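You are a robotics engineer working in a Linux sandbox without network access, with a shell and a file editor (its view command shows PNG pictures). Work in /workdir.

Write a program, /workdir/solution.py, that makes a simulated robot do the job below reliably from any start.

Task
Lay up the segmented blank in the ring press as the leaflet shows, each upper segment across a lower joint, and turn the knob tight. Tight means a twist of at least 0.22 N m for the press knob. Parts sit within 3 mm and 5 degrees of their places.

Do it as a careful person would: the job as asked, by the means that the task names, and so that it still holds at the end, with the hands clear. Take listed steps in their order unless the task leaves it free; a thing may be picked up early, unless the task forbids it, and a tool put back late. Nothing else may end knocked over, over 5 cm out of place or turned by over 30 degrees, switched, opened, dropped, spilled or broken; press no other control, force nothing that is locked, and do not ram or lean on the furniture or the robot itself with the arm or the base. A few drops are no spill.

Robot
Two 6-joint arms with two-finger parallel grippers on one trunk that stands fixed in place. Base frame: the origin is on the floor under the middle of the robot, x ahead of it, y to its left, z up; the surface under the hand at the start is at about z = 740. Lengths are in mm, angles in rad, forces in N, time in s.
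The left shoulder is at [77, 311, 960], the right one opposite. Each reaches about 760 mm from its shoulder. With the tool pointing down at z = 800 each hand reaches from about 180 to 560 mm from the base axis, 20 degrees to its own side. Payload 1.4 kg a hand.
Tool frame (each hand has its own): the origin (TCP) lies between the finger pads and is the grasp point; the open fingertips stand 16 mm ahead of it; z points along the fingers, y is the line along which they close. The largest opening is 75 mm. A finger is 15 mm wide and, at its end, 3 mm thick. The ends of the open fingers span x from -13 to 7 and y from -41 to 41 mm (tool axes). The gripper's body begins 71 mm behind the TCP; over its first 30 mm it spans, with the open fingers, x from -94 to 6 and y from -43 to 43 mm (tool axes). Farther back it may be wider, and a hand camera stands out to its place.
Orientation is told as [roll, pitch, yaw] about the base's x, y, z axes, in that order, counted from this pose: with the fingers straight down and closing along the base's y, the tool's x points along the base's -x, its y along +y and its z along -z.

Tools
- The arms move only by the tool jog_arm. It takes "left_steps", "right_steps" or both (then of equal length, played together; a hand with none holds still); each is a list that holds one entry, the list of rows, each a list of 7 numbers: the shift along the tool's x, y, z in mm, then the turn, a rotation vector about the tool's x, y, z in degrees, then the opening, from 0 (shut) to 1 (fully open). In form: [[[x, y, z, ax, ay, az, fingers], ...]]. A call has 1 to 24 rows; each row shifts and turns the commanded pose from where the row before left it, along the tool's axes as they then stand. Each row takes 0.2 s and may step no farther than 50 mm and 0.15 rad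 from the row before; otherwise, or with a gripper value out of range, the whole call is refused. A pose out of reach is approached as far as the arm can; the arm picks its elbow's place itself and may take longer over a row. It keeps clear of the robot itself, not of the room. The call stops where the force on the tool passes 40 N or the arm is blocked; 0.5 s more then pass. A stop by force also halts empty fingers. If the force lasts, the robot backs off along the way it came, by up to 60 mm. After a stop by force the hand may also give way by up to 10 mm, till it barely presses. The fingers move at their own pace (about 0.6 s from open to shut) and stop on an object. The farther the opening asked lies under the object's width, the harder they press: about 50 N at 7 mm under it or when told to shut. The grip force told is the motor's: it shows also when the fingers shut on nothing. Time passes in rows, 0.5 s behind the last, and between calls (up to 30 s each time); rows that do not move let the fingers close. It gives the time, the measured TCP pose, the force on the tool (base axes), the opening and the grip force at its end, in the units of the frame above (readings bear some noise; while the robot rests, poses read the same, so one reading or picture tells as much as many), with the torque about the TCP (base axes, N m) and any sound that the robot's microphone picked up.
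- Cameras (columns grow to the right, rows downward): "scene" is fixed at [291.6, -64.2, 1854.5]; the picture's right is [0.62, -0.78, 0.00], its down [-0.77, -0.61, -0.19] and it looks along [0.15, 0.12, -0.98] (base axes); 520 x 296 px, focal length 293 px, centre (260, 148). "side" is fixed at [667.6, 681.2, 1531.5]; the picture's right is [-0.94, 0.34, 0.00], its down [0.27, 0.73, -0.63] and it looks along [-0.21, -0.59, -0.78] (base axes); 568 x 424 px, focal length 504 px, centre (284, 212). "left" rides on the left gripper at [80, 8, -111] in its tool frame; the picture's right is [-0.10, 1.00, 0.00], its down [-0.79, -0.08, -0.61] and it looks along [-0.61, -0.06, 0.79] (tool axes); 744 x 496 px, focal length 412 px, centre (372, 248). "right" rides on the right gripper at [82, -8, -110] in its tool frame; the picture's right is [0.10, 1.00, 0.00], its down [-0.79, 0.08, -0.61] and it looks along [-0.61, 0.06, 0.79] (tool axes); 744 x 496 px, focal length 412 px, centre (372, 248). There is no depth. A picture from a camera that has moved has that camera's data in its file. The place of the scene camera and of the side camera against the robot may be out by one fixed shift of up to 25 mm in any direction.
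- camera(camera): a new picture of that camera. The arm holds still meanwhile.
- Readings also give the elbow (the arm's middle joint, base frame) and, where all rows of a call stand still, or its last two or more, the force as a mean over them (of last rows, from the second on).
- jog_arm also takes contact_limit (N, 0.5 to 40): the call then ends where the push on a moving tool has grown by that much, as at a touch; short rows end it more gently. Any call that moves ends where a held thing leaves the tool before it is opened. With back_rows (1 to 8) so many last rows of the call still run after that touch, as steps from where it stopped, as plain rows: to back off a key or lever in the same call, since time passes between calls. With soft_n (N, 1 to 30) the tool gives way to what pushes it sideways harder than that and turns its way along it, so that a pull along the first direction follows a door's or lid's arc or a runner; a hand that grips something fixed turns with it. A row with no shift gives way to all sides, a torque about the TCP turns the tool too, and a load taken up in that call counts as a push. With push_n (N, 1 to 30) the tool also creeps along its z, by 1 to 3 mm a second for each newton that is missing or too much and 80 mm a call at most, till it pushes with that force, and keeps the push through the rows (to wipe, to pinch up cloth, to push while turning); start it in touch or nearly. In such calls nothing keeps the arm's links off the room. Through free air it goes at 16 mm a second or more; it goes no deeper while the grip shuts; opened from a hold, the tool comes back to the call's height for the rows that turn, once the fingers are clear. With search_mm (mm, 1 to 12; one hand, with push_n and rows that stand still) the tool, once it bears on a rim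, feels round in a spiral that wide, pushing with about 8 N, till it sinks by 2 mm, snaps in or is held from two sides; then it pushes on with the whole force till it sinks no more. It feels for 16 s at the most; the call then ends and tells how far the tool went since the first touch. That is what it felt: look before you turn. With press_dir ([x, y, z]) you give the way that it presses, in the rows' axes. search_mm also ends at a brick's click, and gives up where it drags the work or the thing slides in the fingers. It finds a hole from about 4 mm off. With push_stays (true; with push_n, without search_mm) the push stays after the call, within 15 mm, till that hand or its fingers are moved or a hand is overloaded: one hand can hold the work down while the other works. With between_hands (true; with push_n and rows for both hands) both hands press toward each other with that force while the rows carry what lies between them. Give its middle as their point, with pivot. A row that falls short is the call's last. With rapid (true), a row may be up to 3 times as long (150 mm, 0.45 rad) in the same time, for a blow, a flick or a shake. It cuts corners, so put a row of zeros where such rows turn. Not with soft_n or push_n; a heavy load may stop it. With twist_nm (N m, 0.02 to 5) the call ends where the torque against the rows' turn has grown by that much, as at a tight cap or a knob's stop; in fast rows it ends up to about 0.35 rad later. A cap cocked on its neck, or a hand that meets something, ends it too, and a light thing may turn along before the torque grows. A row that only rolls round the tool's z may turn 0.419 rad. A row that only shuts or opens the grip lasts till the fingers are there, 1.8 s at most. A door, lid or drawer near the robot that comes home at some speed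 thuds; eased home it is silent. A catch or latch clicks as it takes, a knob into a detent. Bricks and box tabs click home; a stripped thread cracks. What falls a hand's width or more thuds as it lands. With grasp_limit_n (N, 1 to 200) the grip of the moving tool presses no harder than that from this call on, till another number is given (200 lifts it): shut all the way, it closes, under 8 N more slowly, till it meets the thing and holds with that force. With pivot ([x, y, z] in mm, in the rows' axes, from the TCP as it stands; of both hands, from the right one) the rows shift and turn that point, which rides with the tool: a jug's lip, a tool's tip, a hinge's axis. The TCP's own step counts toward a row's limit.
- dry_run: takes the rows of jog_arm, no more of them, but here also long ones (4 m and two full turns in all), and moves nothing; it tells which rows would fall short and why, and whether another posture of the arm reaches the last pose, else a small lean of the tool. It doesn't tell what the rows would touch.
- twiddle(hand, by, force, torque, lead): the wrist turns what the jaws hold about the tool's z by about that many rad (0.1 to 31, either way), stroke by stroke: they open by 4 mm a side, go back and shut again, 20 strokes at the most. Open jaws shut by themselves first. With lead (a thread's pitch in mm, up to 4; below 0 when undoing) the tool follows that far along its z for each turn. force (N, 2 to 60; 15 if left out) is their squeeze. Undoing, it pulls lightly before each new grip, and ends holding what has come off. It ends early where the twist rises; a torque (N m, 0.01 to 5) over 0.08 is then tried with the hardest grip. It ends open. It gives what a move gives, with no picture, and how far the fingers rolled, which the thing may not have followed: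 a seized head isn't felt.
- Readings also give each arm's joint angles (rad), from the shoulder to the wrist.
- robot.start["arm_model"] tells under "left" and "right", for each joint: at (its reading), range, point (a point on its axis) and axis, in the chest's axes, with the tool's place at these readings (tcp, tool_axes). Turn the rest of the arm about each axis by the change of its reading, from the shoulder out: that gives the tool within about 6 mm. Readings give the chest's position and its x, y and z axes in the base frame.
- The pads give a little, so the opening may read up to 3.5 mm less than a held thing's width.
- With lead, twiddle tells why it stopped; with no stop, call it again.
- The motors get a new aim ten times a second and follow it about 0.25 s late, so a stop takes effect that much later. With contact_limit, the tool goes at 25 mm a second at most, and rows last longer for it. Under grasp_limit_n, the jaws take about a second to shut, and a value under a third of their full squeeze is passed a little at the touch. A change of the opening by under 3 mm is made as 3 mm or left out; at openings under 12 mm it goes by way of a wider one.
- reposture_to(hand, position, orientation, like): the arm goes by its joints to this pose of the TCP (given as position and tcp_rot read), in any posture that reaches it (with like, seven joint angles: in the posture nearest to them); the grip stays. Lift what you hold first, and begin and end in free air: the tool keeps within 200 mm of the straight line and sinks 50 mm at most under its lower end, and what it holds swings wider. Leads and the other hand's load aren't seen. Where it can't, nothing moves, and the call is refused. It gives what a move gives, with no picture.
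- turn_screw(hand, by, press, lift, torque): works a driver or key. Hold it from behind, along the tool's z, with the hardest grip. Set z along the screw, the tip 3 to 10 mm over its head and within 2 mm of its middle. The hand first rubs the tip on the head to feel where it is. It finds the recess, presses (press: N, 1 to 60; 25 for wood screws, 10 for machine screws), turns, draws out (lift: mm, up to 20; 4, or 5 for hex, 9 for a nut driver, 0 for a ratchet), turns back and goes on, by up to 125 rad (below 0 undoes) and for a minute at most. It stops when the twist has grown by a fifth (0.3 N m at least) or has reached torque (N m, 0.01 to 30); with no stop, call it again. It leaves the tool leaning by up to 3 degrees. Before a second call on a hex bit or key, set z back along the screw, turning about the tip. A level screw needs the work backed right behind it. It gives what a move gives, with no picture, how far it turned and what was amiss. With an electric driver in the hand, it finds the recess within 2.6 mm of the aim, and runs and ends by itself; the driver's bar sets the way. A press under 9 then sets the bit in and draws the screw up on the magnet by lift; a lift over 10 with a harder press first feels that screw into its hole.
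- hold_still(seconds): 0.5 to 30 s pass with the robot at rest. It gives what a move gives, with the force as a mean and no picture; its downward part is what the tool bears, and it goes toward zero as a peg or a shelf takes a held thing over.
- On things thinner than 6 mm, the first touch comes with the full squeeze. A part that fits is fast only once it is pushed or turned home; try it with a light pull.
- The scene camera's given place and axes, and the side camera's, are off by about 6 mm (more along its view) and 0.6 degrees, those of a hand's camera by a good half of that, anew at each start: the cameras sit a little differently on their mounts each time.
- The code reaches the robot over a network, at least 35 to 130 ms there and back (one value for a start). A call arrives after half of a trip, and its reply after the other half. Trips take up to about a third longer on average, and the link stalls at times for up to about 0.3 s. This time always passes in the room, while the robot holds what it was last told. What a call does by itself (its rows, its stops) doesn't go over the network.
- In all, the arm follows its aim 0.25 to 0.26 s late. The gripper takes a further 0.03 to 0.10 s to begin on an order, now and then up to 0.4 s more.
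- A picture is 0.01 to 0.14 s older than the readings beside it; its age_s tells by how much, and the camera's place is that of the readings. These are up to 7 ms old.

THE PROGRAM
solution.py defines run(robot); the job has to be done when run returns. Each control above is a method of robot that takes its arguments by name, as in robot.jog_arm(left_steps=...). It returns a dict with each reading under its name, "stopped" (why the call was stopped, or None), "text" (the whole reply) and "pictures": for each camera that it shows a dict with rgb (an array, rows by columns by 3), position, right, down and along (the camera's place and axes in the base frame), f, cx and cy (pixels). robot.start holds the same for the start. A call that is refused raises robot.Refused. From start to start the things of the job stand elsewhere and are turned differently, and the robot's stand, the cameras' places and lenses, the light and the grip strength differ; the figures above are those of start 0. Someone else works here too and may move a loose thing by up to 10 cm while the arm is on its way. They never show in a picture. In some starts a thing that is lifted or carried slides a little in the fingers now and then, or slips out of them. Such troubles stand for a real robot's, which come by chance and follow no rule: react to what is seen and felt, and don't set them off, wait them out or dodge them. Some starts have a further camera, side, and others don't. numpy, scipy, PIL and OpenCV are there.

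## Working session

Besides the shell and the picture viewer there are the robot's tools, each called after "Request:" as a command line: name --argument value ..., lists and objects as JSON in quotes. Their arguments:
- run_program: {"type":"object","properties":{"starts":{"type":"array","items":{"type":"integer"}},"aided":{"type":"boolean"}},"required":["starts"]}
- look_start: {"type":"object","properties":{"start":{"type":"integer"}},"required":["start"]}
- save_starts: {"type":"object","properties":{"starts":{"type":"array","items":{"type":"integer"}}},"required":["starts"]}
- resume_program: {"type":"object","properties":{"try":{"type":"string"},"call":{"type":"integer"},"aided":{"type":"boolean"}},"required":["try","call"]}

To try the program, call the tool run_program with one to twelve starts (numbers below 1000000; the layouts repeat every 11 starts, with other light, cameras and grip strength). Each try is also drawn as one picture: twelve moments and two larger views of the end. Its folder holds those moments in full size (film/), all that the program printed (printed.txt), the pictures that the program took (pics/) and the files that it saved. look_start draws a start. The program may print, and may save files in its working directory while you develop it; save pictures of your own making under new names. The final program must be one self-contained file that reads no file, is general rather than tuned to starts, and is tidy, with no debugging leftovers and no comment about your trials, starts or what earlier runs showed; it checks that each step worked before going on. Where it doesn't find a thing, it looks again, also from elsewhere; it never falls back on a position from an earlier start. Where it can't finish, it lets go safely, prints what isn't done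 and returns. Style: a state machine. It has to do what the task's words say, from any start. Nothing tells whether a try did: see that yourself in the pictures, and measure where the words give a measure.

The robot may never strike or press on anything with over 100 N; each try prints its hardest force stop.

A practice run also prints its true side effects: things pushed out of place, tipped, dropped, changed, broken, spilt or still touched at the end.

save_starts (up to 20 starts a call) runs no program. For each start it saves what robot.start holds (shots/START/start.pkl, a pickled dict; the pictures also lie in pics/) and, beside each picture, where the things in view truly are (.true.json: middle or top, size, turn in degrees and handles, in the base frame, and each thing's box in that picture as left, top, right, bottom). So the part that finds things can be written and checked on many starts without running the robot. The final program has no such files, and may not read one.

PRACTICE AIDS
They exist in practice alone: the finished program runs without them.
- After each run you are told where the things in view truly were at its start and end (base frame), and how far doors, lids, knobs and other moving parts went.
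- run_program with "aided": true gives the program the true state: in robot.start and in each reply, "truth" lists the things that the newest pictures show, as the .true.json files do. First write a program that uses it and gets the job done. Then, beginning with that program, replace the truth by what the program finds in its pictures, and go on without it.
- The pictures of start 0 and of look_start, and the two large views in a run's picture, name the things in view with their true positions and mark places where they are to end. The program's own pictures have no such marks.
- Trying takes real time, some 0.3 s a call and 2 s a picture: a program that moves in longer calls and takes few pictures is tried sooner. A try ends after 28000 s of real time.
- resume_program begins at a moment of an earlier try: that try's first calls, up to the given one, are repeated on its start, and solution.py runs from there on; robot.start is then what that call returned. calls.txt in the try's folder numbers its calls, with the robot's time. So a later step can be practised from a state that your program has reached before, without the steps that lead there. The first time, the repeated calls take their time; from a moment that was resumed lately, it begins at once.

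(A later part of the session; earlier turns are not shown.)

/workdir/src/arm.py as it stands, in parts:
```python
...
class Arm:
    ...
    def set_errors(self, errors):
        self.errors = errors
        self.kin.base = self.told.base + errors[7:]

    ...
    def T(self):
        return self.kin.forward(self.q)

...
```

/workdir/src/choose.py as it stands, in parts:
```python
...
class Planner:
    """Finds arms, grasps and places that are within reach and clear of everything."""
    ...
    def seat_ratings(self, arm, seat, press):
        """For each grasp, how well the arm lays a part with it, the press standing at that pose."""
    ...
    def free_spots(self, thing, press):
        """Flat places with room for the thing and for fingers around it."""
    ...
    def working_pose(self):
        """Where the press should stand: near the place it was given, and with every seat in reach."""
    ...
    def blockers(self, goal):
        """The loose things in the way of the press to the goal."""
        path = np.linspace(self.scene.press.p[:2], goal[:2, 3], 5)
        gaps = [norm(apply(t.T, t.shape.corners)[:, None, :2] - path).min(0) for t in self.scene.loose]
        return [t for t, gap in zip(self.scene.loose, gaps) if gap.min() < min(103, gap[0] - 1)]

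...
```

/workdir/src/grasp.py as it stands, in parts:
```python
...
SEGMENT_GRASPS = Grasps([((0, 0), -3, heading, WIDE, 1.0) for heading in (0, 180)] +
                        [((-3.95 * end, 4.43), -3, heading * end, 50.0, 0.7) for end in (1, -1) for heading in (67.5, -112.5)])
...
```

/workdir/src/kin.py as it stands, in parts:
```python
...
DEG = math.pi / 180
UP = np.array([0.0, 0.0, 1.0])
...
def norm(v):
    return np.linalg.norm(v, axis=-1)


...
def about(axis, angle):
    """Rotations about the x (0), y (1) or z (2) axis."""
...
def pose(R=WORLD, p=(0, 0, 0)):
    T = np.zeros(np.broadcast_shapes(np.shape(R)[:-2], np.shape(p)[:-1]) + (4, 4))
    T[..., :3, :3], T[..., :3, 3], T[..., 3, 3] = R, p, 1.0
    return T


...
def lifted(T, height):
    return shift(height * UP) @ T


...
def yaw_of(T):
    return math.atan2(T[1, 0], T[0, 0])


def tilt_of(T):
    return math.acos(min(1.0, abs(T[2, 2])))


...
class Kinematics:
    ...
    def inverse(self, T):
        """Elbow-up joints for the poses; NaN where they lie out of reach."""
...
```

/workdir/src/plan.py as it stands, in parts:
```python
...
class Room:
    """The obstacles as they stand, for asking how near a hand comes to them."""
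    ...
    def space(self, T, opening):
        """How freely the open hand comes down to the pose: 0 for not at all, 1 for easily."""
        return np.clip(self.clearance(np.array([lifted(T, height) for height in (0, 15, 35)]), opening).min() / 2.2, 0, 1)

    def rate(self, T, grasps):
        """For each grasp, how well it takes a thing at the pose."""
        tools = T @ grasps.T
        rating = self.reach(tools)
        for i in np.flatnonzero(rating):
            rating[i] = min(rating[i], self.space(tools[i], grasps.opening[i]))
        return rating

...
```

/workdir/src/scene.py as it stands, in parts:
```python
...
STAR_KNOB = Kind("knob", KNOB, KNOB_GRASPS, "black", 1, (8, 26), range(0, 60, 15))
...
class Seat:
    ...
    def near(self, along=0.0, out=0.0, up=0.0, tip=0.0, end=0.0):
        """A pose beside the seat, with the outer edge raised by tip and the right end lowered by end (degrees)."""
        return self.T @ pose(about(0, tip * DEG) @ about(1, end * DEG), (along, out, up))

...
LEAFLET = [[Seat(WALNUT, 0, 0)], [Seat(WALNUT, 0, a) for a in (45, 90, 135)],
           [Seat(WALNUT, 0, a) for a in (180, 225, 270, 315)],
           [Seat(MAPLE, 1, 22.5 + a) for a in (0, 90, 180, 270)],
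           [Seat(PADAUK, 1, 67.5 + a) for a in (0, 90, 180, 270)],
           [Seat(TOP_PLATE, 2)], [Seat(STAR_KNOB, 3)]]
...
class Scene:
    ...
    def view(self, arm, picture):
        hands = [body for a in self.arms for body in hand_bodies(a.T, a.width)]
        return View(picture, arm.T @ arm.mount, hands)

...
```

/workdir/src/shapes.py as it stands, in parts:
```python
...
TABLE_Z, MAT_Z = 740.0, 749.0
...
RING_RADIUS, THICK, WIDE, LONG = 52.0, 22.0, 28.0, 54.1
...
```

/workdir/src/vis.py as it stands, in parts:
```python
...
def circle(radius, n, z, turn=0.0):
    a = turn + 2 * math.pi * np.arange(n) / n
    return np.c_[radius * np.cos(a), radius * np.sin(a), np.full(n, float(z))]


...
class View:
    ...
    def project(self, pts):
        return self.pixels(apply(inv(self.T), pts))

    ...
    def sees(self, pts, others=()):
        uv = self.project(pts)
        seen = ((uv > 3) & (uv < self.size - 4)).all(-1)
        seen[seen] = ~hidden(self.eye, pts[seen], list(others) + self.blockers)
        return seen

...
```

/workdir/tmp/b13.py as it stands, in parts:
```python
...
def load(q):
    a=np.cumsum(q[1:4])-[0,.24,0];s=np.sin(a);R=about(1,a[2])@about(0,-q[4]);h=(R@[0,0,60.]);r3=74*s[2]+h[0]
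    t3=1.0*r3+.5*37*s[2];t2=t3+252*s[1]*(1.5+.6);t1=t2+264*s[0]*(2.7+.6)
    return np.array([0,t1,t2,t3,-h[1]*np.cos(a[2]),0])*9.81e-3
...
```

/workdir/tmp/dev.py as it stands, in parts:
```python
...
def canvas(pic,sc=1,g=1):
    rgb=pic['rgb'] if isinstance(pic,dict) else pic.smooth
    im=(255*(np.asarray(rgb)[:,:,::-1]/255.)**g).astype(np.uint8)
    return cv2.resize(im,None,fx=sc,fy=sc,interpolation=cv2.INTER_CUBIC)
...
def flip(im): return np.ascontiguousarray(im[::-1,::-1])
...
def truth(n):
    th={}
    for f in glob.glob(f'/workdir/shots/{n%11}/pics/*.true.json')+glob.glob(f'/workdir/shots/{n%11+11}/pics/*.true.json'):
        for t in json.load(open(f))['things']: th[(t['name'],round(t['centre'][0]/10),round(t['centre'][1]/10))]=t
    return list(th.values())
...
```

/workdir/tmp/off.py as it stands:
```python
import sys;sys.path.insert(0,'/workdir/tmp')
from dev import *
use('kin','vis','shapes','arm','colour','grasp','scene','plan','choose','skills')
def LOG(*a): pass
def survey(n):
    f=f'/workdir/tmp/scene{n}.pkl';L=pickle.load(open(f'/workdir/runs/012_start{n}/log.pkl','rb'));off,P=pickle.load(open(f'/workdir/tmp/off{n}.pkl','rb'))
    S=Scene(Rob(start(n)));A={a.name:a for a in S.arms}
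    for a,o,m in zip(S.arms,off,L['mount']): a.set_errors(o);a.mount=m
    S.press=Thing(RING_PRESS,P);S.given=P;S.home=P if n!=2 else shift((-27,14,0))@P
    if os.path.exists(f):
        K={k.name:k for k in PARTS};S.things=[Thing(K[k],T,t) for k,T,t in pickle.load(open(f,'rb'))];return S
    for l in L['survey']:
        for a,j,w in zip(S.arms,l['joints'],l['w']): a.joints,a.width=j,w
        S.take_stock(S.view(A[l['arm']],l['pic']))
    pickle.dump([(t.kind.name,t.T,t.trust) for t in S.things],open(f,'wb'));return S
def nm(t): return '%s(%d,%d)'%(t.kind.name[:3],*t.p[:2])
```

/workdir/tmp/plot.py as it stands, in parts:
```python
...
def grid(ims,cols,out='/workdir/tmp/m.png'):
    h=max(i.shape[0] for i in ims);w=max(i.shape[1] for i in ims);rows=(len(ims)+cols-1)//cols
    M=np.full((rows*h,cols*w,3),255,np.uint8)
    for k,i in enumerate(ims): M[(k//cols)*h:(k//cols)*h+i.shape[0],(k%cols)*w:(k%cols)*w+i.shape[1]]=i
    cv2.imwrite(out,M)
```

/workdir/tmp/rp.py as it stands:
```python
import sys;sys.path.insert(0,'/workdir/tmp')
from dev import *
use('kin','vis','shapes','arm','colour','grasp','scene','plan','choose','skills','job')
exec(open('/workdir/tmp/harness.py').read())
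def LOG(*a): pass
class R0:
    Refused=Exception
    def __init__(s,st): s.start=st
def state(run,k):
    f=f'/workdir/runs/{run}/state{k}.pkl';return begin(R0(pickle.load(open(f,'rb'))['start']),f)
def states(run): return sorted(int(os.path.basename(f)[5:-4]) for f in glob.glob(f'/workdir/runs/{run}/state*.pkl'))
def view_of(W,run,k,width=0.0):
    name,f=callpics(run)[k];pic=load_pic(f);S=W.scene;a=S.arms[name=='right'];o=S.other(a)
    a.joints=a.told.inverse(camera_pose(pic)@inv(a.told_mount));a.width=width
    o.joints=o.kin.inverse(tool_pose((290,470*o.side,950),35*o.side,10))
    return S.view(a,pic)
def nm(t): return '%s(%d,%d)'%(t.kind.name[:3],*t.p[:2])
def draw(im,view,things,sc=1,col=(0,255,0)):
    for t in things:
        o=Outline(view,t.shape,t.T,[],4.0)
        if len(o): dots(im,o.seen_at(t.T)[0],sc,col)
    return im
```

View /workdir/tmp/m8.png

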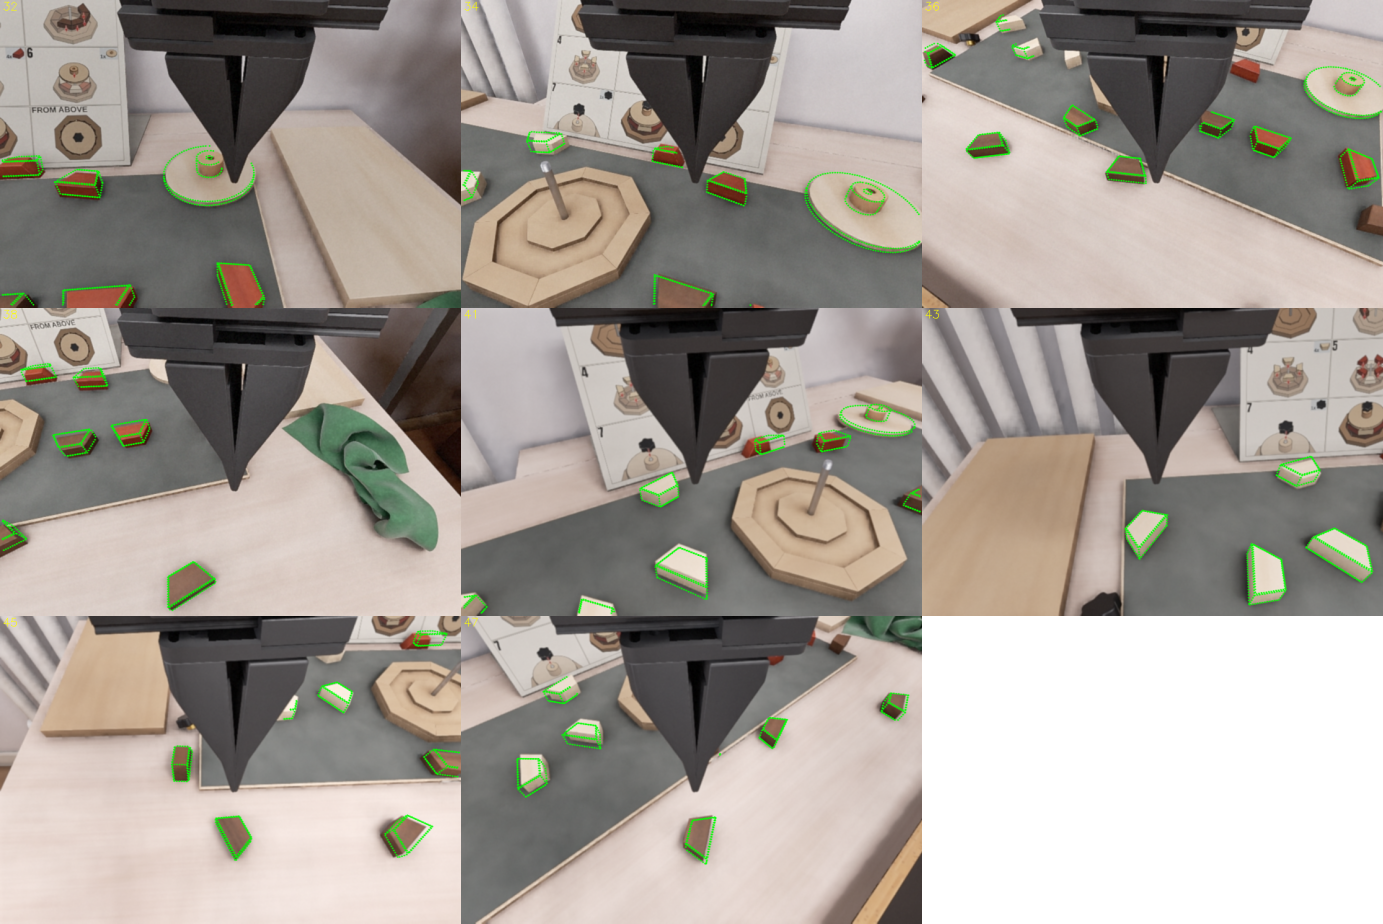

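```bash
cd /workdir && python3 - <<'E'
import sys;sys.path.insert(0,'tmp')
from off import *
ims=[]
for n in range(11):
    L=pickle.load(open(f'/workdir/runs/012_start{n}/log.pkl','rb'));S=survey(n);A={a.name:a for a in S.arms}
    kn=[t for t in S.things if t.kind is STAR_KNOB];p=kn[0].p if kn else np.array([545,395,750.])
    print(n,[(t['name'],t['centre'],t['size']) for t in truth(n) if 'knob' in t['name']],p,tilt_of(kn[0].T)/DEG if kn else None)
    c=[]
    for l in L['survey']:
        for a,j,w in zip(S.arms,l['joints'],l['w']): a.joints,a.width=j,w
        v=S.view(A[l['arm']],l['pic'])
        if v.sees((p+8*UP)[None])[0]: c.append((norm(p-v.eye),v,l['pic']))
    c.sort(key=lambda e:e[0])
    for _,v,pic in c[:2 if n in(3,8) else 1]:
        u=v.project(p+8*UP).astype(int);im=cv2.copyMakeBorder(canvas(pic,1,.6),50,50,50,50,0)[u[1]:u[1]+100,u[0]:u[0]+100]
        im=flip(cv2.resize(im,None,fx=2.4,fy=2.4,interpolation=cv2.INTER_CUBIC));cv2.putText(im,str(n),(4,16),0,.6,(0,255,255));ims.append(im)
grid(ims,5)
E
```

```text
0 [] [713.35 263.77 748.97] 0.6003875530013291
1 [] [590.55 247.76 748.47] 0.2676247696665702
2 [] [672.05 384.14 748.92] 1.0541816375182895
3 [] [521.2  561.12 741.58] 1.8686414336564834
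4 [] [638.49 458.1  748.75] 0.5217258566059424
5 [] [607.7  264.18 748.64] 0.21447901769697852
6 [] [683.87 324.42 748.85] 0.2830405951873514
7 [] [531.06 270.58 749.03] 0.36815804002524233
8 [] [545. 395. 750.] None
9 [] [614.36 231.22 748.73] 0.5493921710957946
10 [] [682.85 405.34 749.21] 0.4740614617481409
```

View /workdir/tmp/m.png

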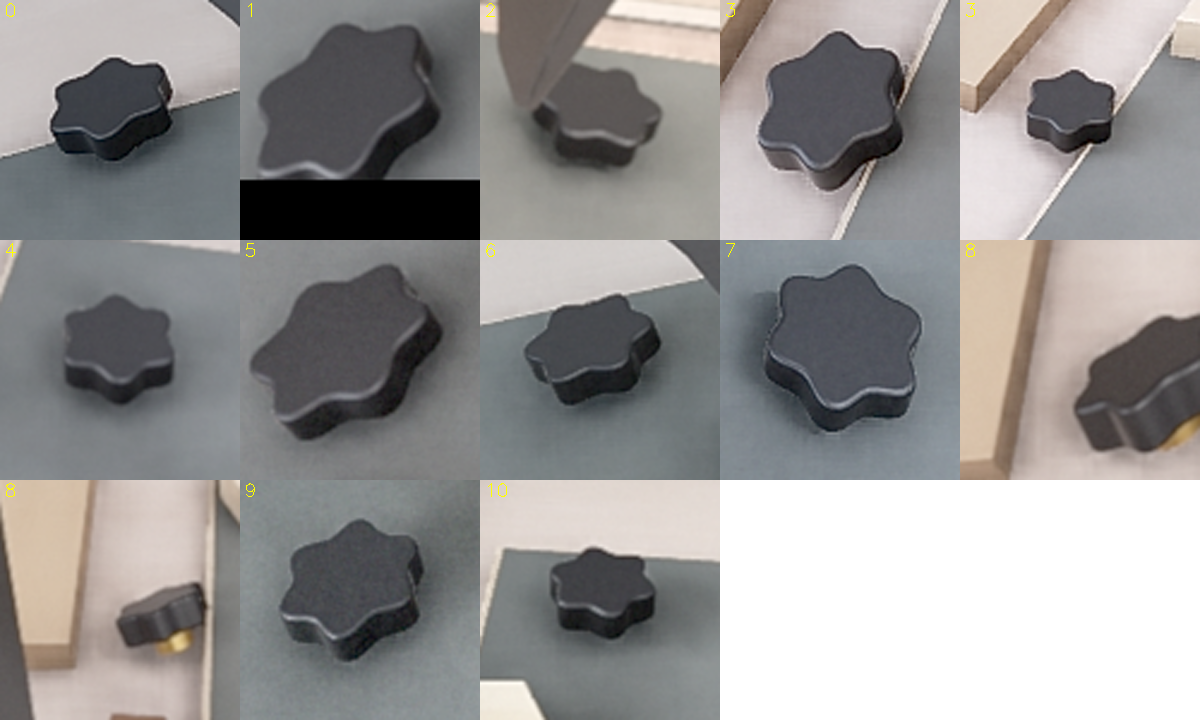

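```bash
cd /workdir && python3 - <<'E'
import sys;sys.path.insert(0,'tmp')
from rp import *
W=state('015_start8',47);S=W.scene;P=Planner(S)
print([nm(t) for t in S.things]);print(S.press.p,yaw_of(S.press.T)/DEG)
t0=time.time();g=P.working_pose();print(g[:3,3],yaw_of(g)/DEG,time.time()-t0,[nm(t) for t in P.blockers(g)])
t=P.blockers(g)[0]
for a in S.arms:
    r=Room(S,a).rate(t.T,SEGMENT_GRASPS);print(a.name,r.reshape(6,10).round(1))
print(len(P.free_spots(t,g)))
for a in S.arms: print(P.seat_ratings(a,LEAFLET[0][0],g).reshape(6,10).max(1))
print(yaw_of(t.T)/DEG)
E
```

```text
['pad(539,-406)', 'pad(695,-212)', 'pad(742,-110)', 'pla(722,-379)', 'pad(531,-284)', 'wal(341,92)', 'wal(529,-199)', 'wal(436,-6)', 'wal(297,-341)', 'map(700,102)', 'map(557,213)', 'map(578,122)', 'map(620,331)', 'wal(349,309)', 'wal(460,381)', 'wal(400,-119)']
[577.1 -44.5 749. ] 0.5008179681699532
[541.6 -65.  749. ] 0.5008179681699532 0.7208456993103027 ['wal(436,-6)']
left [[0.  0.  0.  0.9 1.  1.  1.  1.  1.  1. ]
 [0.5 0.4 0.2 0.  0.  0.  0.  0.  0.  0. ]
 [0.  0.  0.  0.2 1.  1.  1.  1.  1.  1. ]
 [0.  0.  0.  0.  0.  0.  0.  0.  0.  0. ]
 [0.  0.  0.  0.  0.  0.  0.  0.  0.  0. ]
 [0.  0.  0.  0.6 1.  1.  1.  1.  1.  1. ]]
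right [[0.  0.  0.  0.  0.  0.  0.  0.  0.  0. ]
 [0.  0.  0.  0.5 1.  1.  1.  1.  1.  1. ]
 [0.  0.  0.1 0.8 1.  1.  1.  1.  1.  1. ]
 [1.  1.  0.8 0.6 0.4 0.1 0.  0.  0.  0. ]
 [0.  0.  0.  0.  0.  0.  0.  0.  0.  0. ]
 [0.  0.  0.  0.3 1.  1.  1.  1.  1.  1. ]]
73
[0. 0. 0. 0. 0. 0.]
[0.  0.  0.  0.  0.  0.1]
-100.57416725477923
```

```bash
cd /workdir && cat > tmp/q7.py <<'E'
import sys;sys.path.insert(0,'/workdir/tmp')
from off import *
S=survey(0);S.things=[];G=SEGMENT_GRASPS
for a in S.arms: a.set_errors(a.errors*0)
def table(radial_only):
    out=[]
    for seat in sum(LEAFLET[:5],[]):
        row=[]
        for arm in S.arms:
            room=Room(S,arm);tools=seat.near(out=4,up=3)@G.T
            u=(G.width==WIDE)|((seat is LEAFLET[0][0]) and not radial_only)
            u[u]=[room.space(S.press.T@tools[g],G.opening[g])>0.6 for g in np.flatnonzero(u)]
            row.append((room,tools[u]))
        out.append(row)
    return out
def ease(tb,poses):
    return np.min([np.max([np.minimum(*(r.arm.ease(r.arm.kin.inverse(lifted(poses[:,None]@t,h))) for h in(0,32))).max(1) for r,t in row],0) for row in tb],0)
for ro in (False,True):
  tb=table(ro)
  for y in (0,50,110,150):
    res=[]
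    for far in (41,55,70,85,100,120):
        steps=circle(far,36,0);turns=np.array([0,-7,7,-14,14,22])
        poses=pose(about(2,turns*DEG)[:,None],np.array([570,y,MAT_Z])+steps).reshape(-1,4,4)
        e=np.min([ease(tb,poses@pose(about(2,t*DEG))) for t in(-3,3)],0);e[poses[:,0,3]<480]=-99;i=e.argmax();e0=e[:36].max()
        res.append('%d: %.0f (%d,%d,%d) yaw0 %.0f'%(far,e[i],*steps[i%36][:2],turns[i//36],e0))
    print(ro,y,' | '.join(res))
E
python3 tmp/q7.py
```

```text
False 0 41: 8 (-40,7,-14) yaw0 4 | 55: 15 (-54,9,-14) yaw0 13 | 70: 21 (-68,12,-14) yaw0 19 | 85: 25 (-83,14,-14) yaw0 23 | 100: 27 (-86,50,0) yaw0 27 | 120: 27 (-77,91,-14) yaw0 22
False 50 41: 15 (-40,7,0) yaw0 15 | 55: 20 (-54,9,0) yaw0 20 | 70: 24 (-65,23,-7) yaw0 24 | 85: 28 (-79,29,-7) yaw0 27 | 100: 29 (-86,50,-14) yaw0 24 | 120: 24 (-77,-91,0) yaw0 24
False 110 41: 16 (-41,0,-14) yaw0 5 | 55: 21 (-55,0,-14) yaw0 14 | 70: 25 (-70,0,-14) yaw0 20 | 85: 28 (-83,-14,-14) yaw0 24 | 100: 28 (-86,-50,0) yaw0 28 | 120: 26 (-77,91,-14) yaw0 21
False 150 41: 11 (-35,-20,-14) yaw0 -90 | 55: 18 (-47,-27,-14) yaw0 -24 | 70: 22 (-60,-35,-14) yaw0 12 | 85: 26 (-73,-42,-14) yaw0 18 | 100: 29 (-86,-50,-14) yaw0 23 | 120: 28 (-77,91,-7) yaw0 26
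True 0 41: 8 (-40,7,-14) yaw0 4 | 55: 15 (-54,9,-14) yaw0 13 | 70: 21 (-68,12,-14) yaw0 19 | 85: 25 (-83,14,-14) yaw0 23 | 100: 25 (-86,50,-14) yaw0 22 | 120: 21 (-77,91,0) yaw0 21
True 50 41: 11 (-38,-14,7) yaw0 -90 | 55: 17 (-54,-9,7) yaw0 11 | 70: 21 (-68,-12,7) yaw0 17 | 85: 26 (-83,-14,-14) yaw0 22 | 100: 24 (-86,-50,-14) yaw0 24 | 120: 23 (-77,-91,-7) yaw0 19
True 110 41: -25 (-41,0,0) yaw0 -25 | 55: 13 (-54,-9,0) yaw0 13 | 70: 19 (-68,-12,0) yaw0 19 | 85: 23 (-83,-14,0) yaw0 23 | 100: 24 (-86,-50,-14) yaw0 23 | 120: 23 (-77,-91,-14) yaw0 19
True 150 41: -90 (41,0,0) yaw0 -90 | 55: 3 (-47,-27,22) yaw0 -26 | 70: 14 (-60,-35,22) yaw0 12 | 85: 19 (-79,-29,22) yaw0 18 | 100: 23 (-86,-50,0) yaw0 23 | 120: 21 (-77,-91,7) yaw0 21
```

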